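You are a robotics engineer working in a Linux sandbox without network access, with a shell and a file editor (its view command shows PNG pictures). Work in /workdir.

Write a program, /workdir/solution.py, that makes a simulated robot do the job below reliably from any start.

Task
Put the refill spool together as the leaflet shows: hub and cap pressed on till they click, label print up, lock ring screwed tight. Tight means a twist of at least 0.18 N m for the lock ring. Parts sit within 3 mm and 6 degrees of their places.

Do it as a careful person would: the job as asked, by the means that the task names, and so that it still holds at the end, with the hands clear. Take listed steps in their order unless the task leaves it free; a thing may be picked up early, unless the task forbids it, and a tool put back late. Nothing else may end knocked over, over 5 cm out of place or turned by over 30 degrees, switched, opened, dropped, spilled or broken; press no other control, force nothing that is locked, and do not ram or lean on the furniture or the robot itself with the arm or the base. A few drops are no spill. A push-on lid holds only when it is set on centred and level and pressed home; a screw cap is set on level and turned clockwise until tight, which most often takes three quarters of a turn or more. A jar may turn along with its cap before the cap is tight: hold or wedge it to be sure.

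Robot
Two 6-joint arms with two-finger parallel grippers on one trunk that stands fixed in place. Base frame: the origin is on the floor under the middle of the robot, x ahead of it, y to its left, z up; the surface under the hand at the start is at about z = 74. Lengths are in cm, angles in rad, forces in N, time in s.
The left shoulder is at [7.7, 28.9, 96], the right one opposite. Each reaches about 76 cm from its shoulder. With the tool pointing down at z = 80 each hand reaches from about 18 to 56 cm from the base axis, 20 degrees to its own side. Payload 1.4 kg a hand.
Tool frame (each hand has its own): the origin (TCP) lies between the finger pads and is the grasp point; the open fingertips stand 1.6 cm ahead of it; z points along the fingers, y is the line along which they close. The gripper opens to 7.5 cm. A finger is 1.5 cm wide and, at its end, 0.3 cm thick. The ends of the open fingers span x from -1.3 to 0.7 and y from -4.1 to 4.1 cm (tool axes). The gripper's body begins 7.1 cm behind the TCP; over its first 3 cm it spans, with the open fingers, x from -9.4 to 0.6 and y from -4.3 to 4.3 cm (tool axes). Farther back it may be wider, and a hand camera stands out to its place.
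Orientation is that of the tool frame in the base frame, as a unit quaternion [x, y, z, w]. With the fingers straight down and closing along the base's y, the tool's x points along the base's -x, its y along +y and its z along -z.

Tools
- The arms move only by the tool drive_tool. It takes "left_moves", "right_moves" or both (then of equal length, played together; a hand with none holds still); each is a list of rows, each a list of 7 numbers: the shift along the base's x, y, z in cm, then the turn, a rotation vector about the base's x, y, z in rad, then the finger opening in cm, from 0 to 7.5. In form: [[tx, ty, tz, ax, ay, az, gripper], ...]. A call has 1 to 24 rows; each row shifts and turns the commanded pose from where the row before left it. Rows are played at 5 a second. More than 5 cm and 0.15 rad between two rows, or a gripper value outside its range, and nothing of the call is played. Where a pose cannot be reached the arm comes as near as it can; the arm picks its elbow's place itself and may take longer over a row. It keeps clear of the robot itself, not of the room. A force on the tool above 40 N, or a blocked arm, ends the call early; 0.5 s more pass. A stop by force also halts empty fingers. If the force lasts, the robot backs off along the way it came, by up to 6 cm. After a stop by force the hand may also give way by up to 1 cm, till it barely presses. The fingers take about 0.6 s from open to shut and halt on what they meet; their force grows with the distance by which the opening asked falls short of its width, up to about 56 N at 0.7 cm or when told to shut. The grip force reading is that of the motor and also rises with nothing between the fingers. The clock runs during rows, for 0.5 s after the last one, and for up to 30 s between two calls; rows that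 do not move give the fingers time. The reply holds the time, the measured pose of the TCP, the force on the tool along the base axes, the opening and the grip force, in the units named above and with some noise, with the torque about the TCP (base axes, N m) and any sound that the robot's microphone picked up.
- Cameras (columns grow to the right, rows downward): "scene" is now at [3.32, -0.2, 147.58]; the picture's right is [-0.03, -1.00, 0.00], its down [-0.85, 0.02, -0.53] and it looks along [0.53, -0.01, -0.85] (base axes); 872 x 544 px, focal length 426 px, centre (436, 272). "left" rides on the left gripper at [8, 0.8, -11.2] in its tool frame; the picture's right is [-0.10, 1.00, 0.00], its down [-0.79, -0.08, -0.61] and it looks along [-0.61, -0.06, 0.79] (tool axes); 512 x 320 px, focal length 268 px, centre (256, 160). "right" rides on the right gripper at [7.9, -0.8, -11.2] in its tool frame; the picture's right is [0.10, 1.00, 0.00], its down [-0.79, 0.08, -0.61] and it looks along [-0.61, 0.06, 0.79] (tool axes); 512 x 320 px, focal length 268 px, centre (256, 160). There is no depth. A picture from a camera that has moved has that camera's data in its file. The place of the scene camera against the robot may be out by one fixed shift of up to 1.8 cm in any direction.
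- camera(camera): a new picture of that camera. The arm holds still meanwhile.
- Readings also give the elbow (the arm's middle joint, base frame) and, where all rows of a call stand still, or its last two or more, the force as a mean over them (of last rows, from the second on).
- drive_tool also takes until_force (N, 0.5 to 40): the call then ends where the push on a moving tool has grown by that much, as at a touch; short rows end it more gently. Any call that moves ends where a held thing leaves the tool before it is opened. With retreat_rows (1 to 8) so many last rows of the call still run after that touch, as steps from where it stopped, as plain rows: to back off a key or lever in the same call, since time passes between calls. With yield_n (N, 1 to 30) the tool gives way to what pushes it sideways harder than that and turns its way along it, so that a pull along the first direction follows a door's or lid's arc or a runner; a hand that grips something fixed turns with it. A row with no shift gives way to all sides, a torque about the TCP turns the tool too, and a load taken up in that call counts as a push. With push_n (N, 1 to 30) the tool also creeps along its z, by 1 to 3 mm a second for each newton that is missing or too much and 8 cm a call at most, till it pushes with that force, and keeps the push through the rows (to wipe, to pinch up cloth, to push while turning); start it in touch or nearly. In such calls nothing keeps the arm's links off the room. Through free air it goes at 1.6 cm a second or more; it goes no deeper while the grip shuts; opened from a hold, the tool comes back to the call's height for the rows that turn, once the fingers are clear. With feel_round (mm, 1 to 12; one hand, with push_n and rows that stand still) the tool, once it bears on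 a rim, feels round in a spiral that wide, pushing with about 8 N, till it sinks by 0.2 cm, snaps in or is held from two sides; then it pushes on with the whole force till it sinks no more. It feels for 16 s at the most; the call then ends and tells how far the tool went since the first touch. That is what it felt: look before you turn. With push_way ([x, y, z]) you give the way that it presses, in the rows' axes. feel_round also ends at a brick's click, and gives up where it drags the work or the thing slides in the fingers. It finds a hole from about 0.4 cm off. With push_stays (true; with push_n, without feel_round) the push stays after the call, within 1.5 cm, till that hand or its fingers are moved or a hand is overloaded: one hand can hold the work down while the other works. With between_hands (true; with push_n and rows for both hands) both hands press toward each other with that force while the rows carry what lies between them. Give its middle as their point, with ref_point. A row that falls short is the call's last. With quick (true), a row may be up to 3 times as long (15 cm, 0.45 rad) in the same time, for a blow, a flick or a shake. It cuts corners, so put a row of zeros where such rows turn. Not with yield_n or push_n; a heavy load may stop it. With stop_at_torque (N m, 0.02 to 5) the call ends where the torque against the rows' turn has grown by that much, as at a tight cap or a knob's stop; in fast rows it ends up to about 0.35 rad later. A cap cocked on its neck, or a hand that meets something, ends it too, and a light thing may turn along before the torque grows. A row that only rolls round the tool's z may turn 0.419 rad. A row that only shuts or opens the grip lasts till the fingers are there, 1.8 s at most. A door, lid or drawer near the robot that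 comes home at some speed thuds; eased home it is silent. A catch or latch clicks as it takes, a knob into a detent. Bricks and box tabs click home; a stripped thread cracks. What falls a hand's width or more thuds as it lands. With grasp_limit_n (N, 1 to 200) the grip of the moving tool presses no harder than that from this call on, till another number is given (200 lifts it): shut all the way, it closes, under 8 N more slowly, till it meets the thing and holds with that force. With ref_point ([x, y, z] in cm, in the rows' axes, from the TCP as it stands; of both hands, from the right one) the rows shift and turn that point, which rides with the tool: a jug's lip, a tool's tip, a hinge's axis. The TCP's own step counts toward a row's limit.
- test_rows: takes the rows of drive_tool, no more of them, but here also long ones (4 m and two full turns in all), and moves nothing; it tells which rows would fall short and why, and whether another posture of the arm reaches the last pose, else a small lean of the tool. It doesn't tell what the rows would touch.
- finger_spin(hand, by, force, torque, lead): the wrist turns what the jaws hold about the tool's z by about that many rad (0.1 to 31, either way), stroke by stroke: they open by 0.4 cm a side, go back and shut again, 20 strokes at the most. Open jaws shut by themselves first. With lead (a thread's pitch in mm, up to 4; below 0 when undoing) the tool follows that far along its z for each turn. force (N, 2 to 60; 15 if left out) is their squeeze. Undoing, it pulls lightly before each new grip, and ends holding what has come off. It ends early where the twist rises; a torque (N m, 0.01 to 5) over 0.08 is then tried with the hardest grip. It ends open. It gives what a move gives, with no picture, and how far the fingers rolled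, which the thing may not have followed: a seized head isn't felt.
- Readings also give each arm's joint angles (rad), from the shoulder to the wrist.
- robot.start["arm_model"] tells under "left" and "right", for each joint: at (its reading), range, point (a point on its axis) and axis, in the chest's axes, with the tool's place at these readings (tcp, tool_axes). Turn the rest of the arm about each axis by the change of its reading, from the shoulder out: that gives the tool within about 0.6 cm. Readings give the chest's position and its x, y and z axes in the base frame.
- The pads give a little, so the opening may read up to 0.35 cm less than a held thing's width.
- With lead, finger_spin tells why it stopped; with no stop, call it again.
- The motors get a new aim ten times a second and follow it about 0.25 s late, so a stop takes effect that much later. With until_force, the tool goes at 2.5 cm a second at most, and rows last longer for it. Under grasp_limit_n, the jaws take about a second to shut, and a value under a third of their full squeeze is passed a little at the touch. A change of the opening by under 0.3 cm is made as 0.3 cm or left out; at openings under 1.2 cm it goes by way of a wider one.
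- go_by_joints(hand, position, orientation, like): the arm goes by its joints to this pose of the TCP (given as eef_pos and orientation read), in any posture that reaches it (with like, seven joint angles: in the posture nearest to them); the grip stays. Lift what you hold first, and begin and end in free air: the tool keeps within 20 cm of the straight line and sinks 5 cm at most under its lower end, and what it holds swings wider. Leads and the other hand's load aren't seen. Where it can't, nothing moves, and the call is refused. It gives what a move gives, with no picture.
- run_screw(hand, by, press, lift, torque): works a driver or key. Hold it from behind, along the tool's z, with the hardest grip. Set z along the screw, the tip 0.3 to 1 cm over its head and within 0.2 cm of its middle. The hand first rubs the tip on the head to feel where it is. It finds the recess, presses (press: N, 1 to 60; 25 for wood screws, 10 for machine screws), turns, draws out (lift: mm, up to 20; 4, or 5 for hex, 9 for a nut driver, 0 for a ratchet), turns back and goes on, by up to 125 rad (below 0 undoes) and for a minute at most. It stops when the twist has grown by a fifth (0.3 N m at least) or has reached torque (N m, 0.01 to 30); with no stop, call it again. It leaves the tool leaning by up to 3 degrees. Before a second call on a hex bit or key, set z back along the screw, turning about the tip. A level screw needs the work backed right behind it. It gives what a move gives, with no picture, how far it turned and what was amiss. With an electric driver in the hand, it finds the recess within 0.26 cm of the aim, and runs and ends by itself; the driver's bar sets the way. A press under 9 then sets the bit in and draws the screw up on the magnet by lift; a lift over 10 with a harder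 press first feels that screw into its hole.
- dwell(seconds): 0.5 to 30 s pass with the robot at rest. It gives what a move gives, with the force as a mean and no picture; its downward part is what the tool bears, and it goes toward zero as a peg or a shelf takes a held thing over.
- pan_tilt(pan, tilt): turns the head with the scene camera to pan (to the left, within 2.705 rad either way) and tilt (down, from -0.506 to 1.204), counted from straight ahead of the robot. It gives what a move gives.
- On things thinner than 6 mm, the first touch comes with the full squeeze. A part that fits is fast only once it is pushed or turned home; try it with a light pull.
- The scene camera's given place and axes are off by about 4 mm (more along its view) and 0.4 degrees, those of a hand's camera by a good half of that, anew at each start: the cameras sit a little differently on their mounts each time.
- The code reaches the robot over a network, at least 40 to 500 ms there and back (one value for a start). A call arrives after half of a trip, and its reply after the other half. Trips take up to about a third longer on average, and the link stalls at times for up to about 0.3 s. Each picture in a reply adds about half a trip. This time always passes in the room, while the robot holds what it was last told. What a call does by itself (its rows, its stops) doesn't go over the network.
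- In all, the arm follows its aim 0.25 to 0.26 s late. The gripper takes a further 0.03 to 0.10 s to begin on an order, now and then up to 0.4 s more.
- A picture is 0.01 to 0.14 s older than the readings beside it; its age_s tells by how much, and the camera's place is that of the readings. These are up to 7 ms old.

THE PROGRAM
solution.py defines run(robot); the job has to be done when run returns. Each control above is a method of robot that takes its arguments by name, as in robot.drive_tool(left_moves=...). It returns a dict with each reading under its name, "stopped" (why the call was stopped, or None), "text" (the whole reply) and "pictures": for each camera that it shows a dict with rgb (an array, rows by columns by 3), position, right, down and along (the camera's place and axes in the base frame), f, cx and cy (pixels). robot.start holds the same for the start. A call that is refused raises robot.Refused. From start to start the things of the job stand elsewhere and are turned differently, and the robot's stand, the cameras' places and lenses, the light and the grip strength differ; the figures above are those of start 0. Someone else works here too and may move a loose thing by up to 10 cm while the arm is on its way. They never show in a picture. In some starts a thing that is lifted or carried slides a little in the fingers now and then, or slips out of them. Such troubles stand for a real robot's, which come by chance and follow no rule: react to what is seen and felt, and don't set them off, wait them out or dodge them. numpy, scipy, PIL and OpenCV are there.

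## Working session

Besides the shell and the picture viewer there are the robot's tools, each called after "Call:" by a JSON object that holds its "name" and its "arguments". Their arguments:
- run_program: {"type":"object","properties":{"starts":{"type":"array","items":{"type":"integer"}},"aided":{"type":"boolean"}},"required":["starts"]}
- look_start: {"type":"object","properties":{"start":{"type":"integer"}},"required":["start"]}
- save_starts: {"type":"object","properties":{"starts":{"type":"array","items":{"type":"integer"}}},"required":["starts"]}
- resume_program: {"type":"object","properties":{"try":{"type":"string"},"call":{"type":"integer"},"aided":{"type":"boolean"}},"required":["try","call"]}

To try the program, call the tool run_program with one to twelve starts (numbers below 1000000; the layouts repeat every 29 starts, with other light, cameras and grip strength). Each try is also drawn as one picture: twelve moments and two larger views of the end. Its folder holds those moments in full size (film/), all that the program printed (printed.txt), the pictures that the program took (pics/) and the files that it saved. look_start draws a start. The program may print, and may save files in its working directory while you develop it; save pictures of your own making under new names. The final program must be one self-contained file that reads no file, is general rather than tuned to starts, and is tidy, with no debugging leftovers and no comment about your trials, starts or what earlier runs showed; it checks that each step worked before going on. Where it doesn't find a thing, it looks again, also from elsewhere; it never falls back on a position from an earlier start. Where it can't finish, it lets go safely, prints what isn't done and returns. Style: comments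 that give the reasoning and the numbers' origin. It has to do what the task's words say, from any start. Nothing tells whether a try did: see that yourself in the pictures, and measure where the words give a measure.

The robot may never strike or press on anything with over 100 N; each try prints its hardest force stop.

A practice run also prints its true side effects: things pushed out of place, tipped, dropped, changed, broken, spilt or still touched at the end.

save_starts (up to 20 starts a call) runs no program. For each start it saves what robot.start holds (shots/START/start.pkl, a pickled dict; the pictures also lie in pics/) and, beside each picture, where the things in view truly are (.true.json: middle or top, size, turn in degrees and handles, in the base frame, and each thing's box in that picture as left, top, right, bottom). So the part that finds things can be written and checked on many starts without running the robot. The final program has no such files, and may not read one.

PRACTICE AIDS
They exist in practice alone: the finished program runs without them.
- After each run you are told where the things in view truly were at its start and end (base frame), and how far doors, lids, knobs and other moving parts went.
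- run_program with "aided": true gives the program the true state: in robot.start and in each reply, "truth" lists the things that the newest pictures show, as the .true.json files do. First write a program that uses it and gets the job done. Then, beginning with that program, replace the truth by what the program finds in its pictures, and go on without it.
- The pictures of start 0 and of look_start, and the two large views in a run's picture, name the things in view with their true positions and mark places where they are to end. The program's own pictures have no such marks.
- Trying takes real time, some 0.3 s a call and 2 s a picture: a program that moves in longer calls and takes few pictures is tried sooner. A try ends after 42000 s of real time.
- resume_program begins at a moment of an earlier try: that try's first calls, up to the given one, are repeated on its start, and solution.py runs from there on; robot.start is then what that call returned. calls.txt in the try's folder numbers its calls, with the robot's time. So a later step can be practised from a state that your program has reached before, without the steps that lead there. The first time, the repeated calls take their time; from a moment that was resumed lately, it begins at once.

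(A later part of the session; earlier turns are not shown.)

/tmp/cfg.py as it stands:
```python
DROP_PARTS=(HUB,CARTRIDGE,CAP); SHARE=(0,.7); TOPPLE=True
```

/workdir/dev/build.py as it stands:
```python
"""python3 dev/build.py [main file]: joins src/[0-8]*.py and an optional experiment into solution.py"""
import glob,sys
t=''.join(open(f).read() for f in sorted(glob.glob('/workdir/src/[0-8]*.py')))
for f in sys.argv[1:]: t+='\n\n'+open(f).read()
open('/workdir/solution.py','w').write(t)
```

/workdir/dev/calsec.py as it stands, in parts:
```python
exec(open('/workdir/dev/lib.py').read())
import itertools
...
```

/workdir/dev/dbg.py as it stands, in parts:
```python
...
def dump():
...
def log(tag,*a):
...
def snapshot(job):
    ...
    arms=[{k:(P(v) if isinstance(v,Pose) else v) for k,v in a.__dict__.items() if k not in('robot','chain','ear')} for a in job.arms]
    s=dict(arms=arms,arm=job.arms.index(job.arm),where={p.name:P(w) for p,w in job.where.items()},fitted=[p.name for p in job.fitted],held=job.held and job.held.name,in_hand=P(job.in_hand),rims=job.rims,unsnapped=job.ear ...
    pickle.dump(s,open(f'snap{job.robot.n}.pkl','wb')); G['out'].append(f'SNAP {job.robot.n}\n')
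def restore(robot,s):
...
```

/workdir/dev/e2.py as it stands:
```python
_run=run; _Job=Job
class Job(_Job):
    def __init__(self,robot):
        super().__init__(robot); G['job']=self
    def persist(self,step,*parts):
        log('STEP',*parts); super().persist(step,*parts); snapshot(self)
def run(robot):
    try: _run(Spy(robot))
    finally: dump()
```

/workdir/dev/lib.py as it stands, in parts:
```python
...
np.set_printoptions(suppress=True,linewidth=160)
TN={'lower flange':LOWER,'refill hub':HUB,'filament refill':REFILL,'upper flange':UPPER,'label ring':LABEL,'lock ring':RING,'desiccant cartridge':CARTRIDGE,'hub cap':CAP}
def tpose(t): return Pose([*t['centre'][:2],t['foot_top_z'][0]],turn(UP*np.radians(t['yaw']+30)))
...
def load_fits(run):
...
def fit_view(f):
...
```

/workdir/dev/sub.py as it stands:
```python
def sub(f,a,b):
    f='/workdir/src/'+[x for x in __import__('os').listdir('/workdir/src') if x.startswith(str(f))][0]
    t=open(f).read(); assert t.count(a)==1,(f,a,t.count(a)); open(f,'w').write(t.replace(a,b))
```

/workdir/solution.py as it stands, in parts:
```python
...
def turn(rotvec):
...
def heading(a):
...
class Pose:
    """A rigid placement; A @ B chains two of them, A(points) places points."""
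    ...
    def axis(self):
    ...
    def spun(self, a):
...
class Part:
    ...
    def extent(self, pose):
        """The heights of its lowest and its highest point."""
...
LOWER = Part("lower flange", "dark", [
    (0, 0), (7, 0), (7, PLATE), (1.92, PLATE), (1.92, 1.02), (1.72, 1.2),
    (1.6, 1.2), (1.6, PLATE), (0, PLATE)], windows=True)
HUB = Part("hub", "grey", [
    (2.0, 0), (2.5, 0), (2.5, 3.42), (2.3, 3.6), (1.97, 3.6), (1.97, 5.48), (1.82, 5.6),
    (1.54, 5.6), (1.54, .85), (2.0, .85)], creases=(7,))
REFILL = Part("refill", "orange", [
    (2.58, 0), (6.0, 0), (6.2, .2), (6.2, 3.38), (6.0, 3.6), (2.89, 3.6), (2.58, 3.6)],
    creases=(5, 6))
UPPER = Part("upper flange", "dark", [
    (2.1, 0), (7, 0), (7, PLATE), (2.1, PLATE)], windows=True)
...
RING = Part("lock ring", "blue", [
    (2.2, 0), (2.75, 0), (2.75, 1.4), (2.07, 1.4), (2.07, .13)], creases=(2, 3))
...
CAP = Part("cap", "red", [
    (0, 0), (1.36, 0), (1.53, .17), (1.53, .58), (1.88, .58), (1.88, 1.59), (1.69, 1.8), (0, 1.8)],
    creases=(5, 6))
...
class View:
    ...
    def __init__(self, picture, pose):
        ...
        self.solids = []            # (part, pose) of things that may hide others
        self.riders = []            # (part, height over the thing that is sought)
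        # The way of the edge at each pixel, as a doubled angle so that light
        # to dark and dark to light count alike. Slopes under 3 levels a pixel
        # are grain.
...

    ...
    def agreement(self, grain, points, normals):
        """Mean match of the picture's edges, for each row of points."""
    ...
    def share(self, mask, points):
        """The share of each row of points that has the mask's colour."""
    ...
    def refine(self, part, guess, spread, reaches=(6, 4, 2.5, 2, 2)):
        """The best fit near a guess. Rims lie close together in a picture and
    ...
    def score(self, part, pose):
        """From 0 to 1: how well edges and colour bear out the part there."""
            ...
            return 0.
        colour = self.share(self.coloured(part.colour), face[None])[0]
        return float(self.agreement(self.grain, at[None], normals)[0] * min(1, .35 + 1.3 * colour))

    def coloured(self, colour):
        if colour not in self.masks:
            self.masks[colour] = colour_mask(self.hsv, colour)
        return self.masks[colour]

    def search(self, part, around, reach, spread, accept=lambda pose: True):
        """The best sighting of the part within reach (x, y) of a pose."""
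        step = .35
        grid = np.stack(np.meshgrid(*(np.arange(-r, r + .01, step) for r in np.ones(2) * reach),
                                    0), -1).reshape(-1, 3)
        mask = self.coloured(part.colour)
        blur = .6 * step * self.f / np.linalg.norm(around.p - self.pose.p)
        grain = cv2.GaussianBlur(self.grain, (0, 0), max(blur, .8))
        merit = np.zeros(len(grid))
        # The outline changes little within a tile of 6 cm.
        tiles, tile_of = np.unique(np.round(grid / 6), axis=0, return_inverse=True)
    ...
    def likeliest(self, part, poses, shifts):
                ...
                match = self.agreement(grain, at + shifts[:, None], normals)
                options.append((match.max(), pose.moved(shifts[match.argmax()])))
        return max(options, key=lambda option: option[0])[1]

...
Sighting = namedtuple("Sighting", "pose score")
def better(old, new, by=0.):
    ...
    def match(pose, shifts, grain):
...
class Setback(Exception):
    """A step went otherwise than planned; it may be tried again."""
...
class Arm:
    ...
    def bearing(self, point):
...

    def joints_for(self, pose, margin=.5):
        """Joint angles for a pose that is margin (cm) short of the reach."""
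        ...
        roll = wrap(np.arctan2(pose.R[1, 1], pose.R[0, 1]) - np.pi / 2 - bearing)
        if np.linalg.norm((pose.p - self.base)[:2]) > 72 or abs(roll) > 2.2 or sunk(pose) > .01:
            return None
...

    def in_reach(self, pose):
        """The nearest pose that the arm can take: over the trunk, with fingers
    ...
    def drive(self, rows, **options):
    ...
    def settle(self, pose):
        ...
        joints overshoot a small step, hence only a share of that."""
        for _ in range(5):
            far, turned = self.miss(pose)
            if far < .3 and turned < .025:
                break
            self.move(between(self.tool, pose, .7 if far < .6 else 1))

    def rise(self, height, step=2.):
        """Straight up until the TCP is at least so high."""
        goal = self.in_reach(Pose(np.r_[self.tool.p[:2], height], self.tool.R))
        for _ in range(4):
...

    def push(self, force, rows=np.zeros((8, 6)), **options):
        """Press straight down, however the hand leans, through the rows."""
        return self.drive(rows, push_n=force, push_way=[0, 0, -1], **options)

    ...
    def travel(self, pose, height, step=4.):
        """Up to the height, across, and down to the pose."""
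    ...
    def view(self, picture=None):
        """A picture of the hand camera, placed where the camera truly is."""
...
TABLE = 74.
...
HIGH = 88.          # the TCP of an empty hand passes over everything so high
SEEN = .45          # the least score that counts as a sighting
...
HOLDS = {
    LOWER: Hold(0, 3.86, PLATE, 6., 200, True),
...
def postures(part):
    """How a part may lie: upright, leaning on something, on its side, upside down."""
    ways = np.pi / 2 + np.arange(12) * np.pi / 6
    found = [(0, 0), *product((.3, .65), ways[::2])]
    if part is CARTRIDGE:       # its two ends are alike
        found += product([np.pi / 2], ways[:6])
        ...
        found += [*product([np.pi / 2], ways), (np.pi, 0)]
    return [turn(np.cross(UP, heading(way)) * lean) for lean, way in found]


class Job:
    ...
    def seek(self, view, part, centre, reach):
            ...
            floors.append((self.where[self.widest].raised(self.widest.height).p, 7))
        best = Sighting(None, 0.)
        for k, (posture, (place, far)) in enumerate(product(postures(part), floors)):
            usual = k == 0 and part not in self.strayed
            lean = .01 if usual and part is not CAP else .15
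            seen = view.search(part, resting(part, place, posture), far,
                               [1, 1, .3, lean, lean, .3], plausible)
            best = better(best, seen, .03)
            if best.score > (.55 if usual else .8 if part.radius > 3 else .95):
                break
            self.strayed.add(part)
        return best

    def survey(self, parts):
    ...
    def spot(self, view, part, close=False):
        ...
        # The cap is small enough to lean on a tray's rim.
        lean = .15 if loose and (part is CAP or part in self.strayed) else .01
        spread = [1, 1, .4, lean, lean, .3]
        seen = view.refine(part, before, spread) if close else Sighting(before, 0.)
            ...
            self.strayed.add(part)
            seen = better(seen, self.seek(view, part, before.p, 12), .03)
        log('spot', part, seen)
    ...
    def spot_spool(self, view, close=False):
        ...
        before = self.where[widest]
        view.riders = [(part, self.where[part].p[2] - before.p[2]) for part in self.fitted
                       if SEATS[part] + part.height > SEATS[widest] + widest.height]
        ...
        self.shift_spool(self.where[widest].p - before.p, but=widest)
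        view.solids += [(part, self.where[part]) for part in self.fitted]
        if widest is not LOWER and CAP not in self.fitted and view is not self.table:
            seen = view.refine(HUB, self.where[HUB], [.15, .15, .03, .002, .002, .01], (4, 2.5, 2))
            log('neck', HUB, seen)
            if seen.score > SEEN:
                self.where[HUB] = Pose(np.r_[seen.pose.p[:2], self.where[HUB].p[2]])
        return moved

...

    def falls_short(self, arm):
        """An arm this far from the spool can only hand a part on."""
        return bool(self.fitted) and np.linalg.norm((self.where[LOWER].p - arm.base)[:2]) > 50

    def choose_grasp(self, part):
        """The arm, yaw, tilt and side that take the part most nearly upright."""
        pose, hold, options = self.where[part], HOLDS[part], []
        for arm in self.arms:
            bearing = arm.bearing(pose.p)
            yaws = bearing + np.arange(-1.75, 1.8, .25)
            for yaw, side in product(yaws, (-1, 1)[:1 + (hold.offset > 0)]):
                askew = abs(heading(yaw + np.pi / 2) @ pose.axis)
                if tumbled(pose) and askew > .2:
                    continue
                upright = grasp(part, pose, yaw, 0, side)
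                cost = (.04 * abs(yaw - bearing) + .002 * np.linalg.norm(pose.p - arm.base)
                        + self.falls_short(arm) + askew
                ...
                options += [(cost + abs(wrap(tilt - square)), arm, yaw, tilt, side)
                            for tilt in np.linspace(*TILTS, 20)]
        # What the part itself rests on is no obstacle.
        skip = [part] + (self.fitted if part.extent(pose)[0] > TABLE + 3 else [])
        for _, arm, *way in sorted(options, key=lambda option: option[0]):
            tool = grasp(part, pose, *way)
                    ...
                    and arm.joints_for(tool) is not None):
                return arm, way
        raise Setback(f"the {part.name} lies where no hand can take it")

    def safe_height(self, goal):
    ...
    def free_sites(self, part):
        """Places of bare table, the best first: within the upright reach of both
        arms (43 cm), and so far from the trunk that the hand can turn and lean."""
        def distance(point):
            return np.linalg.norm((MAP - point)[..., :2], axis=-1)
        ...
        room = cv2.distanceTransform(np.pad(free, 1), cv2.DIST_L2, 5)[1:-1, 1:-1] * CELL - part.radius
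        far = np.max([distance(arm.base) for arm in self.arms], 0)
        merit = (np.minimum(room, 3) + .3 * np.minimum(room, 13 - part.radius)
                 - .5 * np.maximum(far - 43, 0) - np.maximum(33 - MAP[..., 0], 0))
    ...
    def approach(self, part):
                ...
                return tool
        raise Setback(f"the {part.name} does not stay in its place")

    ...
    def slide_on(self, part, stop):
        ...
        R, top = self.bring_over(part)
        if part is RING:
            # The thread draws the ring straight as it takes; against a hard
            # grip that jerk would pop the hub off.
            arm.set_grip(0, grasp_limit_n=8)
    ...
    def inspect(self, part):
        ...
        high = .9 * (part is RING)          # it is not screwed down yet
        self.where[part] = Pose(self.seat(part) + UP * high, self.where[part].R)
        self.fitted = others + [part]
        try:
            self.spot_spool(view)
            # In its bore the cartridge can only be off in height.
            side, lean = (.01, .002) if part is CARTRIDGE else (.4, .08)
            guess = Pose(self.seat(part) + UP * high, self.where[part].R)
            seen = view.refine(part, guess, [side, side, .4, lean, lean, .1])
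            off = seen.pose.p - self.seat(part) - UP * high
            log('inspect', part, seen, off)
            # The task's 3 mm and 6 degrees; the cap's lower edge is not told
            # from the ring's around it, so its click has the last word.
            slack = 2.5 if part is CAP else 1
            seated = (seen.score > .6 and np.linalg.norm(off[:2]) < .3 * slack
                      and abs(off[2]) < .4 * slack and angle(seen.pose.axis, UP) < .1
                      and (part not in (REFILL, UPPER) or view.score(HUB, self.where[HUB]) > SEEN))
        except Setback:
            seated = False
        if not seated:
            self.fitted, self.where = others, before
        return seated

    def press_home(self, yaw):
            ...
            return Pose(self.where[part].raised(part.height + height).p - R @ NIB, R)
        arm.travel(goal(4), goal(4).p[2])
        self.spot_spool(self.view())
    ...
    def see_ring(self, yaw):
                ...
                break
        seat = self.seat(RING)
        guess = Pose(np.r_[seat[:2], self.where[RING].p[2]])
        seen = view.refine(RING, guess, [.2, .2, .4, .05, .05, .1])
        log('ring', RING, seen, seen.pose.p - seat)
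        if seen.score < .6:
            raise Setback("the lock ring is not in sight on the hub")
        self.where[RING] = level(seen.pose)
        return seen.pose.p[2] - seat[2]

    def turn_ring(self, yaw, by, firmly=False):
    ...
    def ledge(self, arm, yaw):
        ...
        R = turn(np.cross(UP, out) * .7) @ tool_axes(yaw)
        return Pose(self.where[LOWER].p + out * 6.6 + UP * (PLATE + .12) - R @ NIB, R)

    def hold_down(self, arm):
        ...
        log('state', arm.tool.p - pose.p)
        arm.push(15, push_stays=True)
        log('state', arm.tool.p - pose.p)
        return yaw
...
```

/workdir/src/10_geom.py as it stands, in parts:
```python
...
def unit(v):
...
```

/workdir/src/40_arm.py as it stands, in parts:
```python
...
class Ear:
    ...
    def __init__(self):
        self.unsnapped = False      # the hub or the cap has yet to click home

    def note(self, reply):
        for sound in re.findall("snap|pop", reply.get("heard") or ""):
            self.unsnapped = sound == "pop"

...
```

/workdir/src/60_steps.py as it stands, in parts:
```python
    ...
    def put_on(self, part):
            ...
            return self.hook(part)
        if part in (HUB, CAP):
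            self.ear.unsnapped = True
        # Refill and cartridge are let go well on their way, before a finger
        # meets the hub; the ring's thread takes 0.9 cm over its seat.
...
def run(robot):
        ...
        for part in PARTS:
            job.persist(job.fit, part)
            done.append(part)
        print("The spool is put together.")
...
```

View /tmp/z.png

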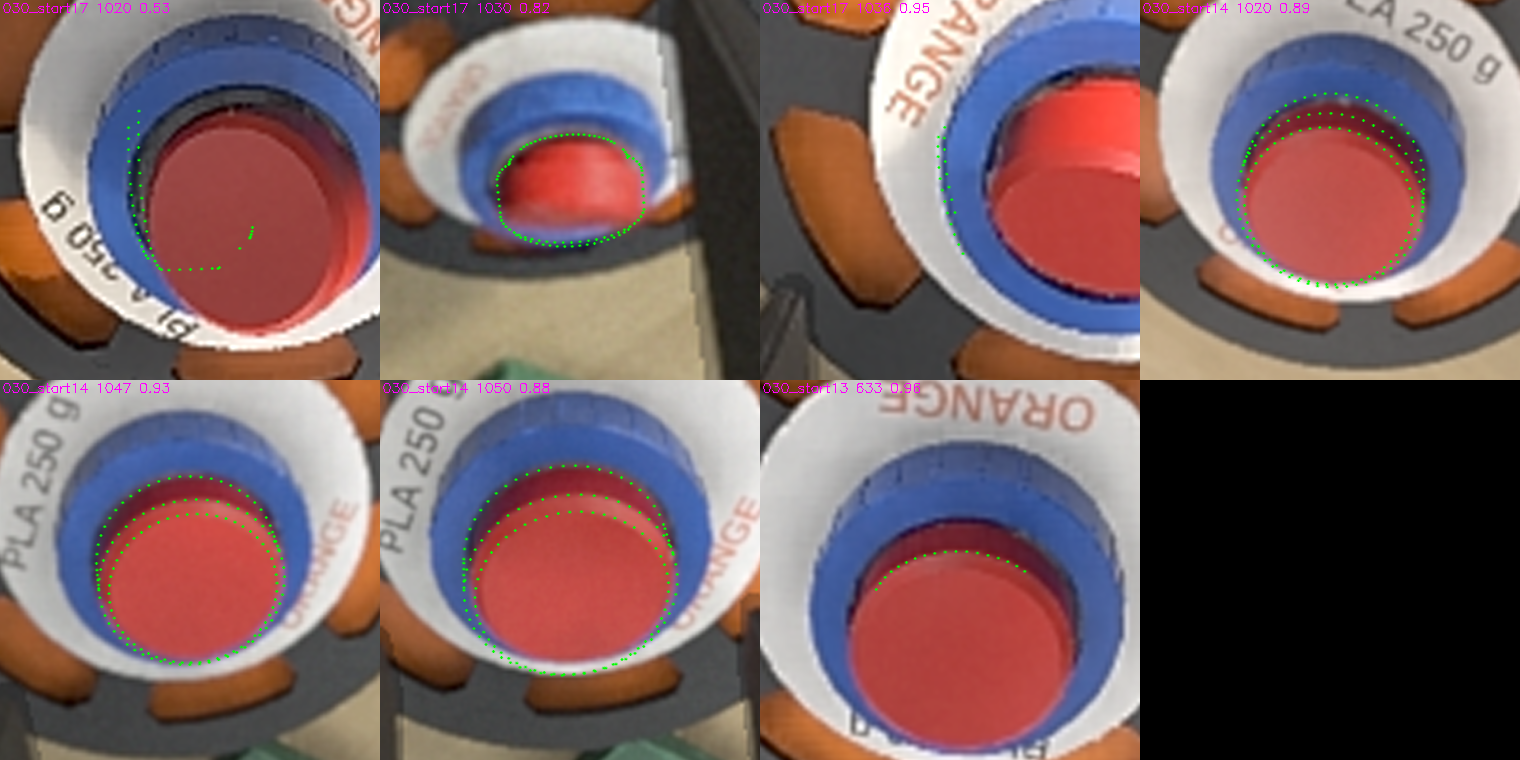

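```bash
cd /workdir && cat > /tmp/v.py <<'EOF'
exec(open('/workdir/dev/lib.py').read())
def spill(v,part,pose,off=3):
    r,z=part.section.T
    pts=pose(polar(r[:,None],np.arange(24)*np.pi/12,z[:,None]).reshape(-1,3))
    hull=cv2.convexHull(v.project(pts).astype(np.float32))[:,0]
    seam=(hull+off*unit(hull-hull.mean(0)))[None]
    return float((sample(v.coloured(part.colour),seam)*sample(v.free,seam)).mean())
rows=[]
for run in ('027','028','030'):
  for f in load_fits(run):
    if f['part'] in('cap','desiccant cartridge'):
        v,p,pose=fit_view(f)
        t=f['truth'].get(f['part']); 
        if not t: continue
        tilt=np.degrees(angle(pose.axis,UP)); tt=t['tilt']
        if p is CARTRIDGE: tilt=min(tilt,180-tilt); tt=min(tt,180-tt)
        at,_=v.outline(p,pose); shown=len(at)/max(len(p.edges(pose.inv(v.pose.p))[0]),1)
        rows.append((f['run'],f['n'],f['tag'],p.name[:3],f['score'],abs(tilt-tt),spill(v,p,pose),spill(v,p,pose,5),shown))
pickle.dump(rows,open('/tmp/rows.pkl','wb'))
for name in('cap','des'):
  for good in (True,False):
    R=[r for r in rows if r[3]==name and (r[5]<6)==good and r[2]!='inspect']
    A=np.array([r[4:] for r in R]); print(name,good,len(R),*[np.percentile(A[:,k],[0,5,25,50,75,95,100]).round(2) for k in (0,2,3,4)],sep='\n   ')
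for r in rows:
    if r[5]<6 and (r[6]>.15 or r[8]<.7) and r[2]!='inspect': print(r[:4],np.round(r[4:],2))
EOF
python3 /tmp/v.py
```

```text
cap
   True
   146
   [0.69 0.74 0.79 0.87 0.91 0.96 0.97]
   [0.   0.   0.   0.   0.   0.02 0.58]
   [0.   0.   0.   0.   0.   0.   0.43]
   [0.37 1.   1.   1.   1.   1.   1.  ]
cap
   False
   58
   [0.14 0.34 0.8  0.88 0.93 0.96 0.99]
   [0.   0.   0.   0.   0.03 0.45 0.68]
   [0.   0.   0.   0.   0.01 0.41 0.48]
   [0.09 0.15 1.   1.   1.   1.   1.  ]
des
   True
   178
   [0.64 0.8  0.86 0.89 0.93 0.97 0.99]
   [0.   0.   0.   0.   0.   0.11 0.35]
   [0.   0.   0.   0.   0.   0.07 0.34]
   [0.89 1.   1.   1.   1.   1.   1.  ]
des
   False
   53
   [0.38 0.53 0.62 0.71 0.87 0.92 0.95]
   [0.   0.   0.   0.18 0.31 0.34 0.37]
   [0.   0.   0.   0.15 0.24 0.31 0.37]
   [1. 1. 1. 1. 1. 1. 1.]
('030_start14', 725, 'load', 'des') [0.86 2.11 0.32 0.27 1.  ]
('030_start14', 734, 'load', 'des') [0.88 4.29 0.31 0.27 1.  ]
('030_start14', 755, 'load', 'des') [0.86 2.97 0.31 0.27 1.  ]
('030_start14', 782, 'load', 'des') [0.86 2.93 0.31 0.27 1.  ]
('030_start14', 809, 'load', 'des') [0.82 4.32 0.31 0.27 1.  ]
('030_start14', 831, 'load', 'des') [0.86 4.18 0.31 0.27 1.  ]
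('030_start15', 630, 'load', 'des') [0.85 5.86 0.29 0.28 1.  ]
('030_start15', 641, 'load', 'des') [0.84 1.97 0.3  0.29 1.  ]
('030_start17', 640, 'load', 'des') [0.86 0.21 0.35 0.34 1.  ]
('030_start17', 1089, 'spot', 'cap') [0.93 2.15 0.58 0.43 0.37]
```

```bash
cd /workdir
cat > /tmp/ed.py <<'EOF'
exec(open('dev/sub.py').read())
# --- vision
sub(30,'''        self.riders = []            # (part, height over the thing that is sought)
''','''        self.riders = []            # (part, height over the thing that is sought)
        self.built_in = []          # parts of which little may show
''')
sub(30,'''        colour = self.share(self.coloured(part.colour), face[None])[0]
        return float(self.agreement(self.grain, at[None], normals)[0] * min(1, .35 + 1.3 * colour))
''','''        colour = self.share(self.coloured(part.colour), face[None])[0]
        # A short arc is found almost anywhere, so a loose part has to show more.
        shown = 1 if part in self.built_in else len(at) / len(part.edges(pose.inv(self.pose.p))[0])
        return float(self.agreement(self.grain, at[None], normals)[0] * self.contained(part, pose)
                     * min(1, .35 + 1.3 * colour) * min(1, shown / .6))

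    def contained(self, part, pose):
        """Nothing else is red or yellow, so that colour just outside the outline
        tells of a false fit, such as one on the cartridge's grooves."""
        if part.colour not in ("red", "yellow"):
            return 1.
        r, z = part.section.T[..., None]
        points = pose(polar(r, np.arange(24) * np.pi / 12, z).reshape(-1, 3))
        hull = cv2.convexHull(self.project(points).astype(np.float32))[:, 0]
        seam = (hull + 3 * unit(hull - hull.mean(0)))[None]
        spill = (sample(self.coloured(part.colour), seam) * sample(self.free, seam)).mean()
        return max(1 - 1.5 * spill, .3)
''')
sub(30,'''                options.append((match.max(), pose.moved(shifts[match.argmax()])))
''','''                pose = pose.moved(shifts[match.argmax()])
                options.append((match.max() * self.contained(part, pose), pose))
''')
# --- postures
sub(50,'''    """How a part may lie: upright, leaning on something, on its side, upside down."""
    ways = np.pi / 2 + np.arange(12) * np.pi / 6
    found = [(0, 0), *product((.3, .65), ways[::2])]
''','''    """How a part may lie, and by how much it may lean from that: upright,
    propped on something, on its side, upside down."""
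    ways = np.pi / 2 + np.arange(12) * np.pi / 6
    found = [(0, 0), *product((.3, .65), ways[::2])]
''')
sub(50,'''    return [turn(np.cross(UP, heading(way)) * lean) for lean, way in found]
''','''    return [(np.eye(3), .01)] + [(turn(np.cross(UP, heading(way)) * lean), .15) for lean, way in found]


def likelier(old, new):
    """The better sighting. To lean a part needs a prop, so that takes a clear lead."""
    def merit(seen):
        return seen.score - .06 * (.15 < abs(seen.pose.axis[2]) < .998)
    return new if merit(new) > merit(old) + .02 else old
''')
sub(50,'''        best = Sighting(None, 0.)
        for k, (posture, (place, far)) in enumerate(product(postures(part), floors)):
            usual = k == 0 and part not in self.strayed
            lean = .01 if usual and part is not CAP else .15
            seen = view.search(part, resting(part, place, posture), far,
                               [1, 1, .3, lean, lean, .3], plausible)
            best = better(best, seen, .03)
            if best.score > (.55 if usual else .8 if part.radius > 3 else .95):
                break
            self.strayed.add(part)
        return best
''','''        best = Sighting(Pose(centre), 0.)
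        for (R, lean), (place, far) in product(postures(part), floors):
            best = likelier(best, view.search(part, resting(part, place, R), far,
                                              [1, 1, .3, lean, lean, .3], plausible))
            if best.score > (.55 if part not in self.strayed else .8 if part.radius > 3 else .95):
                break
            self.strayed.add(part)
        # The cartridge is easier to stand up by the end that is nearer to the robot.
        if part is CARTRIDGE and tumbled(best.pose) and best.pose.axis[0] > 0:
            return Sighting(best.pose @ Pose(UP * part.height, turn([np.pi, 0, 0])), best.score)
        return best
''')
sub(50,'''        lean = .15 if loose and (part is CAP or part in self.strayed) else .01
''','''        lean = .15 if loose and (part is CAP or angle(before.axis, UP) > .06) else .01
''')
sub(50,'''            seen = better(seen, self.seek(view, part, before.p, 12), .03)''','''            seen = likelier(seen, self.seek(view, part, before.p, 12))''')
sub(50,'''        view.riders = [(part, self.where[part].p[2] - before.p[2])''','''        view.built_in = self.fitted
        view.riders = [(part, self.where[part].p[2] - before.p[2])''')
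sub(50,'''            seen = view.refine(HUB, self.where[HUB], [.15, .15, .03, .002, .002, .01], (4, 2.5, 2))
            log('neck', HUB, seen)
            if seen.score > SEEN:
                self.where[HUB] = Pose(np.r_[seen.pose.p[:2], self.where[HUB].p[2]])
''','''            # The wide parts have little more than a millimetre of play on the hub.
            middle = Pose(np.r_[self.where[widest].p[:2], self.where[HUB].p[2]])
            seen = view.refine(HUB, middle, [.15, .15, .03, .002, .002, .01], (4, 2.5, 2))
            log('neck', HUB, seen)
            trusted = seen.score > .6 and apart(seen.pose, middle) < .3
            self.where[HUB] = middle.moved((seen.pose.p - middle.p) * [1, 1, 0] * trusted)
''')
sub(50,'''        view.solids += [(part, self.where[part]) for part in self.fitted]
        spread = [.4, .4, .15''','''        view.built_in = self.fitted
        view.solids += [(part, self.where[part]) for part in self.fitted]
        spread = [.4, .4, .15''')
# --- grasps
sub(50,'''    def falls_short(self, arm):
        """An arm this far from the spool can only hand a part on."""
        return bool(self.fitted) and np.linalg.norm((self.where[LOWER].p - arm.base)[:2]) > 50

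    def choose_grasp(self, part):
        """The arm, yaw, tilt and side that take the part most nearly upright."""
        pose, hold, options = self.where[part], HOLDS[part], []
''','''    def falls_short(self, arm):
        """An arm this far from the spool can only hand a part on."""
        return bool(self.fitted) and arm.span(self.where[LOWER]) > 50

    def nearer_arm(self, pose):
        return min(self.arms, key=lambda arm: arm.span(pose))

    def choose_grasp(self, part):
        """The arm, yaw, tilt and side that take the part most nearly upright, or None."""
        pose, hold, options = self.where[part], HOLDS[part], []
        # The last 5 cm of the reach take a lean that brings the camera near the table.
        tilts = [*np.linspace(*TILTS, 20), *(() if tumbled(pose) else (.77, .84, .91))]
''')
sub(50,'''.002 * np.linalg.norm(pose.p - arm.base)''','''.002 * arm.span(pose)''')
sub(50,'''                            for tilt in np.linspace(*TILTS, 20)]
        # What the part itself rests on is no obstacle.
        skip = [part] + (self.fitted if part.extent(pose)[0] > TABLE + 3 else [])
''','''                            for tilt in tilts]
        # What the part itself rests on, or sits in, is no obstacle.
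        skip = [part] + [other for other in self.fitted if apart(pose, self.where[other]) < 1.5
                         or other.extent(self.where[other])[1] < part.extent(pose)[0] + .5]
''')
sub(50,'''                return arm, way
        raise Setback(f"the {part.name} lies where no hand can take it")
''','''                return arm, *way
        return None
''')
sub(40,'''    def joints_for(self''','''    def span(self, pose):
        return np.linalg.norm((pose.p - self.base)[:2])

    def joints_for(self''')
sub(40,'''np.linalg.norm((pose.p - self.base)[:2]) > 72''','''self.span(pose) > 72''')
sub(50,'''        for _ in range(5):
            arm, (yaw, tilt, side) = self.choose_grasp(part)
            self.use(arm)
            before = self.where[part]
            sight = grasp(part, before, yaw, np.clip(tilt, 0, .35), side)
            arm.travel(arm.in_reach(sight.moved(UP * 8 - 2.5 * heading(yaw))), HIGH)
            if self.spot(self.view(part), part) > 3 or angle(self.where[part].axis, before.axis) > .25:
                continue
''','''        for aside in (0, .5, -.5, 1, -1):
            before, way = self.where[part], self.choose_grasp(part)
            # Where there seems to be no way, a nearer look may show one.
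            arm = self.nearer_arm(before)
            arm, yaw, tilt, side = way or (arm, arm.bearing(before.p) + aside, .35, 1)
            self.use(arm)
            sight = grasp(part, before if way else Pose(before.p), yaw, np.clip(tilt, 0, .35), side)
            arm.travel(arm.in_reach(sight.moved(UP * 8 - 2.5 * heading(yaw))), HIGH)
            moved = self.spot(self.view(part), part)
            if not way or moved > 3 or angle(self.where[part].axis, before.axis) > .25:
                continue
''')
sub(50,'''        raise Setback(f"the {part.name} does not stay in its place")''','''        raise Setback(f"the {part.name} cannot be taken where it lies")''')
sub(50,'''        """Places of bare table, the best first: within the upright reach of both
        arms (43 cm), and so far from the trunk that the hand can turn and lean."""
''','''        """Places of bare table, the best first: within the upright reach (43 cm) of
        the arms that need it, and so far from the trunk that a hand can turn and lean."""
''')
sub(50,'''        far = np.max([distance(arm.base) for arm in self.arms], 0)
''','''        both = part is LOWER or self.falls_short(self.arm)
        far = np.max([distance(arm.base) for arm in self.arms if both or arm is self.arm], 0)
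''')
# --- steps
sub(60,'''        self.where[part] = Pose(self.seat(part) + UP * high, self.where[part].R)
''','''        self.where[part] = Pose(self.seat(part) + UP * high).spun(self.where[part].spin)
''')
sub(60,'''            # In its bore the cartridge can only be off in height.
            side, lean = (.01, .002) if part is CARTRIDGE else (.4, .08)
            guess = Pose(self.seat(part) + UP * high, self.where[part].R)
            seen = view.refine(part, guess, [side, side, .4, lean, lean, .1])
            off = seen.pose.p - self.seat(part) - UP * high
            log('inspect', part, seen, off)
            # The task's 3 mm and 6 degrees; the cap's lower edge is not told
            # from the ring's around it, so its click has the last word.
            slack = 2.5 if part is CAP else 1
            seated = (seen.score > .6 and np.linalg.norm(off[:2]) < .3 * slack
                      and abs(off[2]) < .4 * slack and angle(seen.pose.axis, UP) < .1
                      and (part not in (REFILL, UPPER) or view.score(HUB, self.where[HUB]) > SEEN))
''','''            # In its bore the cartridge can only be off in height.
            side, lean = (.01, .002) if part is CARTRIDGE else (.4, .08)
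            guess = Pose(self.seat(part) + UP * high, self.where[part].R)
            seen = view.refine(part, guess, [side, side, .4, lean, lean, .1])
            off = seen.pose.p - guess.p
            log('inspect', part, seen, off)
            # The task's 3 mm and 6 degrees.
            seated = (seen.score > .6 and np.linalg.norm(off[:2]) < .3
                      and abs(off[2]) < .4 and angle(seen.pose.axis, UP) < .1
                      and (part not in (REFILL, UPPER) or view.score(HUB, self.where[HUB]) > SEEN))
            if part is CAP:
                # Its edges are not told from the ring's around it. It only has
                # to cover the hub's mouth, as its click has the last word.
                top = guess(polar(.9, np.arange(12) * np.pi / 6, CAP.height))
                seated = view.share(view.coloured(CAP.colour), top[None])[0] > .8
                log('cover', view.share(view.coloured(CAP.colour), top[None])[0])
''')
sub(60,'''        arm.travel(goal(4), goal(4).p[2])''','''        arm.travel(arm.in_reach(goal(4)), goal(4).p[2])''')
sub(60,'''        seat = self.seat(RING)
        guess = Pose(np.r_[seat[:2], self.where[RING].p[2]])
        seen = view.refine(RING, guess, [.2, .2, .4, .05, .05, .1])
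''','''        seat = self.seat(RING)
        seen = max((view.refine(RING, Pose(seat + UP * gap), [.15, .15, .3, .02, .02, .1])
                    for gap in (0, .45, .9)), key=lambda seen: seen.score)
''')
sub(60,'''        self.where[RING] = level(seen.pose)
        return seen.pose.p[2] - seat[2]
''','''        gap = np.clip(seen.pose.p[2] - seat[2], 0, 1)
        self.where[RING] = Pose(np.r_[seen.pose.p[:2], seat[2] + gap])
        return gap
''')
sub(60,'''out * 6.6 + UP''','''out * 6.35 + UP''')
sub(60,'''        arm.push(15, push_stays=True)
''','''        # The soft wrist gives inward under the load, so the push aims outward.
        arm.push(15, way=-UP - .45 * pose.axis * [1, 1, 0], push_stays=True)
''')
sub(40,'''    def push(self, force, rows=np.zeros((8, 6)), **options):
        """Press straight down, however the hand leans, through the rows."""
        return self.drive(rows, push_n=force, push_way=[0, 0, -1], **options)''','''    def push(self, force, rows=np.zeros((8, 6)), way=-UP, **options):
        """Press that way, however the hand leans, through the rows."""
        return self.drive(rows, push_n=force, push_way=unit(way).tolist(), **options)''')
sub(60,'''        if part is RING:
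            self.run_ring_down()
''','''        if part in (RING, CAP) and self.arm.span(self.where[LOWER]) > 42:
            self.use(self.nearer_arm(self.where[LOWER]))
        if part is RING:
            self.run_ring_down()
''')
EOF
python3 /tmp/ed.py && python3 dev/build.py dev/dbg.py dev/e2.py && python3 -c "import ast;ast.parse(open('solution.py').read())"; ls runs/030_start17/*.pkl; cat dev/e3.py
```

```text
runs/030_start17/fits.pkl
runs/030_start17/log.pkl
runs/030_start17/snap111.pkl
runs/030_start17/snap159.pkl
runs/030_start17/snap209.pkl
runs/030_start17/snap23.pkl
runs/030_start17/snap258.pkl
runs/030_start17/snap485.pkl
runs/030_start17/snap61.pkl
runs/030_start17/snap983.pkl
def run(robot):
    job=restore(robot,'/workdir/runs/019_start2/snap200.pkl'); robot=job.robot
    try:
        for p in (UPPER,LABEL): job.where[p].p[2]+=.2
        job.spot_spool(job.view())
        for part in PARTS[6:]:
            job.pick(part); arm=job.arm
            R,top=job.bring_over(part)
            arm.settle(job.over_spool(R,top+.5),.06)
            left=arm.descend(job.over_spool(R,{CARTRIDGE:2.4}.get(part,0))); log('state',left); job.view()
            if part is CAP: job.press(); job.view()
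            job.release(min(7.5,HOLDS[part].width+1.))
            job.inspect(part)
    except Setback as e: print('SETBACK',e)
    finally: dump(); print(''.join(G['out']))
```

```bash
cd /workdir && cat > dev/e6.py <<'EOF'
# resume harness: needs SNAP (path), SIDE (0/1 arm at work), RETRY (begin as after a setback)
def run(robot):
    job=restore(robot,SNAP)
    try:
        for a in job.arms: a.note(robot.start)
        job.arm=job.arms[SIDE]; first=RETRY
        for part in PARTS:
            if part in job.fitted and not (part is RING and globals().get('REDO_RING')): continue
            if first:
                job.free_hand(); job.strayed.add(part); job.survey([part]); first=False
            job.persist(job.fit,part)
            if part is globals().get('LAST'): break
        print('done')
    except Setback as e: print('GAVE UP',e)
    finally: job.withdraw(); dump()
EOF
echo "SNAP='/workdir/runs/030_start17/snap983.pkl'; SIDE=1; RETRY=True; TRIES=3" > /tmp/cfg.py; python3 dev/build.py dev/dbg.py dev/e2.py /tmp/cfg.py dev/e6.py
```

```text
(no output)
```

Call:
{"name": "resume_program", "arguments": {"try": "030_start17", "call": 1010, "aided": true}}

```text
start 17: the program ran to its end; ended at 2014 s after 17 calls; force stops 0; side effects: none; picture: runs/031_start17/film.png
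truly, at the start (base frame, cm): lower flange middle [51.5, 8.0, 74.6], turned 8.0 degrees; filament refill middle [59.9, 40.6, 76.2], turned 31.0 degrees; upper flange middle [59.3, -21.9, 76.4], turned -91.0 degrees; label ring middle [48.9, -33.7, 76.3], turned -91.0 degrees; desiccant cartridge middle [56.9, 26.5, 76.8], turned -19.0 degrees; refill hub middle [46.3, 30.1, 77.2], turned 126.0 degrees; lock ring middle [38.0, -7.8, 74.7], turned -64.0 degrees; hub cap middle [64.2, -38.1, 75.3], turned -179.0 degrees; refill tray middle [55.3, 34.1, 74.6], turned -89.0 degrees; flange tray middle [55.2, -26.6, 75.1], turned -91.0 degrees
truly, at the end (base frame, cm): lower flange middle [32.0, 2.3, 74.6], turned 42.0 degrees; filament refill middle [32.1, 2.2, 76.2], turned -146.0 degrees; upper flange middle [32.0, 2.3, 78.4], turned -147.0 degrees; label ring middle [32.1, 2.4, 78.7], turned -79.0 degrees; desiccant cartridge middle [32.0, 2.3, 76.8], turned 118.0 degrees; refill hub middle [32.0, 2.3, 77.2], turned 48.0 degrees; lock ring middle [32.0, 2.3, 79.5], turned -87.0 degrees; hub cap middle [31.9, 2.6, 80.7], turned -126.0 degrees; near end flap middle [45.0, 78.5, 74.1], turned to 150.0 degrees (shut 0.0, open 170.0); refill tray middle [55.3, 34.1, 74.6], turned -89.0 degrees; flange tray middle [55.2, -26.6, 75.1], turned -91.0 degrees
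truly, parts that move: near end flap turns from 0 (shut) to 170 (open) degrees: 150 at the start, 150 to 150 on the way, 150 at the end
done
```

```bash
cd /workdir; cat runs/031_start17/debug.txt | cut -c1-170; cat runs/031_start17/printed.txt
```

```text
  8 r spot upper  true [32.   2.3 78.2] t0 s0.81 [33.15  1.26 78.08] lean[0.03 0.04]
  8 r survey cap true [31.9  2.6 78.7] t30 s0.87 [33.32  1.5  78.77] lean[-0.22 -0.1 ]
  8 r STEP cap true [31.9  2.6 78.7] t30
 11 r spot upper  true [32.   2.3 78.2] t0 s0.90 [32.83  1.57 78.01] lean[ 0.69 -0.52]
 11 r inspect cap true [31.9  2.6 78.7] t30 s0.81 [32.6   0.99 80.78] lean[-4.36 -4.46] [-0.31 -0.54  1.57]
 11 r cover 1.0
SNAP 11
done
```

```bash
cd /workdir && cat > /tmp/ed.py <<'EOF'
exec(open('dev/sub.py').read())
sub(40,'''        self.unsnapped = False      # the hub or the cap has yet to click home
''','''        self.owed = 0       # clicks of hub and cap that have yet to be heard
''')
sub(40,'''            self.unsnapped = sound == "pop"''','''            self.owed = self.owed + 1 if sound == "pop" else max(self.owed - 1, 0)''')
sub(60,'''        if part in (HUB, CAP):
            self.ear.unsnapped = True
''','')
sub(60,'''            job.persist(job.fit, part)
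''','''            job.ear.owed += part in (HUB, CAP)
            job.persist(job.fit, part)
''')
EOF
python3 /tmp/ed.py; sed -i 's/ear\.unsnapped/ear.owed/g' src/*.py dev/dbg.py; sed -i 's/^            if first:/            job.ear.owed+=part in (HUB,CAP)\n            if first:/' dev/e6.py; grep -n "owed" src/*.py | cut -c1-140
python3 dev/build.py dev/dbg.py dev/e2.py /tmp/cfg.py dev/e6.py
```

```text
src/40_arm.py:15:        self.owed = 0       # clicks of hub and cap that have yet to be heard
src/40_arm.py:19:            self.owed = self.owed + 1 if sound == "pop" else max(self.owed - 1, 0)
src/50_job.py:162:            # led nowhere once is not followed again.
src/60_steps.py:94:            if self.ear.owed:
src/60_steps.py:99:            if self.ear.owed and arm.force[2] < 35 and not arm.reply["stopped"]:
src/60_steps.py:177:        if self.ear.owed:      # a hub that has popped would turn with the ring
src/60_steps.py:282:                if self.turn_ring(yaw, .64, down) and down and not self.ear.owed:
src/60_steps.py:323:        if self.ear.owed:
src/60_steps.py:325:        if self.ear.owed:
src/60_steps.py:385:            job.ear.owed += part in (HUB, CAP)
```

Call:
{"name": "resume_program", "arguments": {"try": "030_start17", "call": 1010, "aided": true}}

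```text
start 17: the program ran to its end; ended at 2791 s after 187 calls; force stops 0; side effects: none; picture: runs/032_start17/film.png
truly, at the start (base frame, cm): lower flange middle [51.5, 8.0, 74.6], turned 8.0 degrees; filament refill middle [59.9, 40.6, 76.2], turned 31.0 degrees; upper flange middle [59.3, -21.9, 76.4], turned -91.0 degrees; label ring middle [48.9, -33.7, 76.3], turned -91.0 degrees; desiccant cartridge middle [56.9, 26.5, 76.8], turned -19.0 degrees; refill hub middle [46.3, 30.1, 77.2], turned 126.0 degrees; lock ring middle [38.0, -7.8, 74.7], turned -64.0 degrees; hub cap middle [64.2, -38.1, 75.3], turned -179.0 degrees; refill tray middle [55.3, 34.1, 74.6], turned -89.0 degrees; flange tray middle [55.2, -26.6, 75.1], turned -91.0 degrees
truly, at the end (base frame, cm): lower flange middle [32.1, 2.3, 74.6], turned 42.0 degrees; filament refill middle [32.1, 2.2, 76.2], turned -146.0 degrees; upper flange middle [32.0, 2.3, 78.4], turned -147.0 degrees; label ring middle [32.1, 2.4, 78.7], turned -79.0 degrees; refill hub middle [32.1, 2.3, 77.2], turned 48.0 degrees; lock ring middle [32.1, 2.3, 79.5], turned -87.0 degrees; hub cap middle [31.9, 2.4, 80.7], turned -124.0 degrees; near end flap middle [45.0, 78.5, 74.1], turned to 150.0 degrees (shut 0.0, open 170.0); refill tray middle [55.3, 34.1, 74.6], turned -89.0 degrees; flange tray middle [55.2, -26.6, 75.1], turned -91.0 degrees
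truly, parts that move: near end flap turns from 0 (shut) to 170 (open) degrees: 150 at the start, 150 to 150 on the way, 150 at the end
Trying again: the cap cannot be taken where it lies.
Trying again: the cap cannot be taken where it lies.
GAVE UP the cap cannot be taken where it lies
```

```bash
cd /workdir; cat runs/032_start17/debug.txt | cut -c1-170
```

```text
  8 r spot upper  true [32.   2.3 78.2] t0 s0.81 [33.15  1.26 78.07] lean[0.04 0.03]
  8 r survey cap true [31.9  2.6 78.7] t30 s0.87 [33.31  1.49 78.75] lean[-0.22 -0.09]
  8 r STEP cap true [31.9  2.6 78.7] t30
 11 r spot upper  true [32.   2.3 78.2] t0 s0.90 [32.85  1.57 78.  ] lean[ 0.66 -0.54]
 11 r inspect cap true [31.9  2.6 78.7] t30 s0.82 [32.62  1.15 80.64] lean[-3.33 -5.96] [-0.31 -0.37  1.43]
 11 r cover 1.0
 14 r spot upper  true [32.   2.3 78.2] t0 s0.92 [32.61  1.68 78.  ] lean[ 0.67 -0.48]
 25 r press p[32.7   1.71 82.81] F[-1.  -0.8 10. ] Tz 0.04 op 0.0 gf 43.6 
 26 r press p[32.68  1.76 82.69] F[-0.8 -0.9 18.2] Tz 0.02 op 0.0 gf 43.1 
 27 r press p[32.7   1.77 82.54] F[-0.2 -0.5 27.5] Tz 0.02 op 0.0 gf 44.3 
 28 r press p[32.58  1.74 82.45] F[-1.2  0.2 29. ] Tz -0.02 op 0.0 gf 43.6 
 29 r press p[32.59  1.78 82.31] F[-2.4 -1.6 30.2] Tz 0.02 op 0.0 gf 43.5 
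 30 r press p[32.53  1.7  81.97] F[-2.8 -2.3 30.5] Tz 0.05 op 0.0 gf 43.2 
 31 r press p[32.55  1.67 81.88] F[-2.2 -3.6 32.2] Tz -0.04 op 0.0 gf 43.9 
 42 l spot cap true [31.9  2.5 79.2] t17 s0.90 [32.5   2.25 81.27] lean[ 36.3  -39.82]
 48 r spot cap true [31.9  2.5 79.2] t17 s0.91 [31.52  2.8  82.21] lean[ 32.57 -35.97]
 53 r spot cap true [31.9  2.5 79.2] t17 s0.94 [32.66  1.43 80.19] lean[-0.05 -0.04]
 59 l spot cap true [31.9  2.5 79.2] t17 s0.91 [32.62  2.28 81.25] lean[ 34.14 -41.01]
 66 r spot cap true [31.9  2.5 79.2] t17 s0.88 [32.72  2.34 79.78] lean[ 12.04 -12.18]
 74 l spot cap true [31.9  2.5 79.2] t17 s0.92 [32.5   2.24 81.27] lean[ 39.62 -35.89]
 74 l SETBACK the cap cannot be taken where it lies
 80 l spot upper  true [32.   2.3 78.2] t0 s0.81 [33.14  1.26 78.1 ] lean[-0.06 -0.06]
 80 l survey cap true [31.9  2.5 79.2] t17 s0.87 [33.38  1.59 78.65] lean[-0.15  0.12]
 83 l spot upper  true [32.   2.3 78.2] t0 s0.85 [33.2   1.5  78.65] lean[-0.11  0.09]
 83 l inspect cap true [31.9  2.5 79.2] t17 s0.80 [32.99  1.64 80.23] lean[1.49 6.69] [-0.29  0.18  0.38]
 83 l cover 1.0
 86 l spot upper  true [32.   2.3 78.2] t0 s0.89 [33.34  1.55 78.67] lean[0.07 0.07]
 95 l press p[33.43  1.44 83.61] F[ 0.  -0.5  9.1] Tz 0.03 op 0.0 gf 44.5 
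 96 l press p[33.4   1.41 83.52] F[ 1.5 -0.4 19. ] Tz 0.02 op 0.0 gf 44.5 
 97 l press p[33.38  1.39 83.42] F[ 0.4  1.5 26.7] Tz -0.01 op 0.0 gf 44.5 
 98 l press p[33.38  1.42 83.39] F[-0.7  1.  30.2] Tz 0.0 op 0.0 gf 44.1 
 99 l press p[33.28  1.54 83.11] F[ 0.   1.8 32.6] Tz 0.03 op 0.0 gf 44.2 
100 l press p[33.26  1.61 82.96] F[-1.9  1.3 33.5] Tz 0.03 op 0.0 gf 44.5 
101 l press p[33.24  1.66 82.91] F[-2.3  2.1 35.1] Tz 0.06 op 0.0 gf 44.6 
110 l spot cap true [31.9  2.4 79.2] t16 s0.89 [33.43  1.22 79.98] lean[-12.16  17.17]
113 l spot cap true [31.9  2.4 79.2] t16 s0.85 [32.76  2.96 81.5 ] lean[ 27.28 -50.38]
116 l spot cap true [31.9  2.4 79.2] t16 s0.80 [32.55  2.8  81.47] lean[ 30.19 -48.7 ]
119 l spot cap true [31.9  2.4 79.2] t16 s0.84 [33.27  1.86 80.45] lean[-22.25  -4.89]
122 l spot cap true [31.9  2.4 79.2] t16 s0.83 [31.43  1.52 81.91] lean[56.58 -3.5 ]
122 l SETBACK the cap cannot be taken where it lies
128 l spot upper  true [32.   2.3 78.2] t0 s0.81 [33.09  1.25 78.23] lean[0.09 0.03]
128 l survey cap true [31.9  2.4 79.2] t16 s0.87 [33.32  1.57 78.78] lean[-0.15  0.08]
131 l spot upper  true [32.   2.3 78.2] t0 s0.85 [33.22  1.49 78.66] lean[0.02 0.06]
131 l inspect cap true [31.9  2.4 79.2] t16 s0.76 [32.9   1.74 80.42] lean[ 8.29 -1.39] [-0.41  0.29  0.56]
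131 l cover 1.0
134 l spot upper  true [32.   2.3 78.2] t0 s0.88 [33.33  1.57 78.68] lean[ 0.05 -0.03]
143 l press p[33.52  1.49 83.56] F[-0.8 -0.1  9.9] Tz 0.02 op 0.0 gf 40.3 
144 l press p[33.48  1.47 83.49] F[-0.7 -0.4 19.2] Tz 0.02 op 0.0 gf 40.1 
145 l press p[33.48  1.49 83.42] F[-1.   0.1 27.1] Tz 0.03 op 0.0 gf 40.0 
146 l press p[33.4   1.56 83.35] F[-0.2 -0.6 29.8] Tz 0.01 op 0.0 gf 40.2 
147 l press p[33.29  1.69 83.01] F[-0.6 -0.6 31.7] Tz -0.03 op 0.0 gf 40.2 
148 l press p[33.32  1.64 82.96] F[-1.5  1.2 33.1] Tz 0.0 op 0.0 gf 40.3 
149 l press p[33.24  1.7  82.9 ] F[-1.7  1.8 35.2] Tz 0.02 op 0.0 gf 40.2 
157 l spot cap true [31.9  2.4 79.2] t16 s0.89 [33.16  1.49 80.89] lean[-8.7  15.86]
160 l spot cap true [31.9  2.4 79.2] t16 s0.83 [32.89  2.53 81.19] lean[ 24.98 -51.31]
166 r spot cap true [31.9  2.4 79.2] t16 s0.92 [32.85  2.05 79.71] lean[12.56 -7.46]
173 l spot cap true [31.9  2.4 79.2] t16 s0.91 [32.31  2.36 81.54] lean[ 38.42 -37.05]
180 r spot cap true [31.9  2.4 79.2] t16 s0.87 [33.51  1.39 80.52] lean[13.75 -0.05]
180 r SETBACK the cap cannot be taken where it lies
```

```bash
cd /workdir && cat > /tmp/p.py <<'EOF'
exec(open('/workdir/dev/lib.py').read())
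import cProfile,pstats
def log(*a): pass
f=[f for f in load_fits('032_start17') if f['n']==48][0]
v,part,pose=fit_view(f)
job=Job.__new__(Job); job.where={p:w for p,w in v.solids}; job.fitted=[p for p in PARTS if p in job.where and p is not CAP]; job.strayed={CAP}; job.table=None
pr=cProfile.Profile(); t=time.time(); pr.enable(); s=job.seek(v,part,pose.p,12); pr.disable(); print(time.time()-t,s.score,s.pose.p,s.pose.axis)
pstats.Stats(pr).sort_stats('cumtime').print_stats(16)
EOF
python3 /tmp/p.py | cut -c1-140 | head -30
```

```text
45.028518199920654 0.8916889157740079 [32.34520611  1.85864602 79.60671679] [-0.13584725  0.12172236  0.98322388]
         28834036 function calls in 45.028 seconds

   Ordered by: cumulative time
   List reduced from 218 to 16 due to restriction <16>

   ncalls  tottime  percall  cumtime  percall filename:lineno(function)
        1    0.002    0.002   45.028   45.028 src:953(seek)
       81    0.126    0.002   45.021    0.556 src:418(search)
      229    0.025    0.000   39.833    0.174 src:375(refine)
     1594    0.959    0.001   29.318    0.018 src:347(fit)
     8316    0.159    0.000   26.723    0.003 src:311(outline)
    92967   15.249    0.000   22.241    0.000 src:128(hides)
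     6552    0.008    0.000   21.081    0.003 src:382(<lambda>)
    11503    0.301    0.000   20.088    0.002 src:300(in_sight)
     9259    1.522    0.000   11.770    0.001 src:153(edges)
     1594    0.031    0.000   10.476    0.007 src:388(score)
   274088    1.376    0.000    6.946    0.000 src:84(polar)
  1144079    2.376    0.000    5.609    0.000 src:89(dot)
  1437937    3.360    0.000    3.360    0.000 {method 'reduce' of 'numpy.ufunc' objects}
  1151677    0.369    0.000    3.261    0.000 {method 'sum' of 'numpy.ndarray' objects}
```

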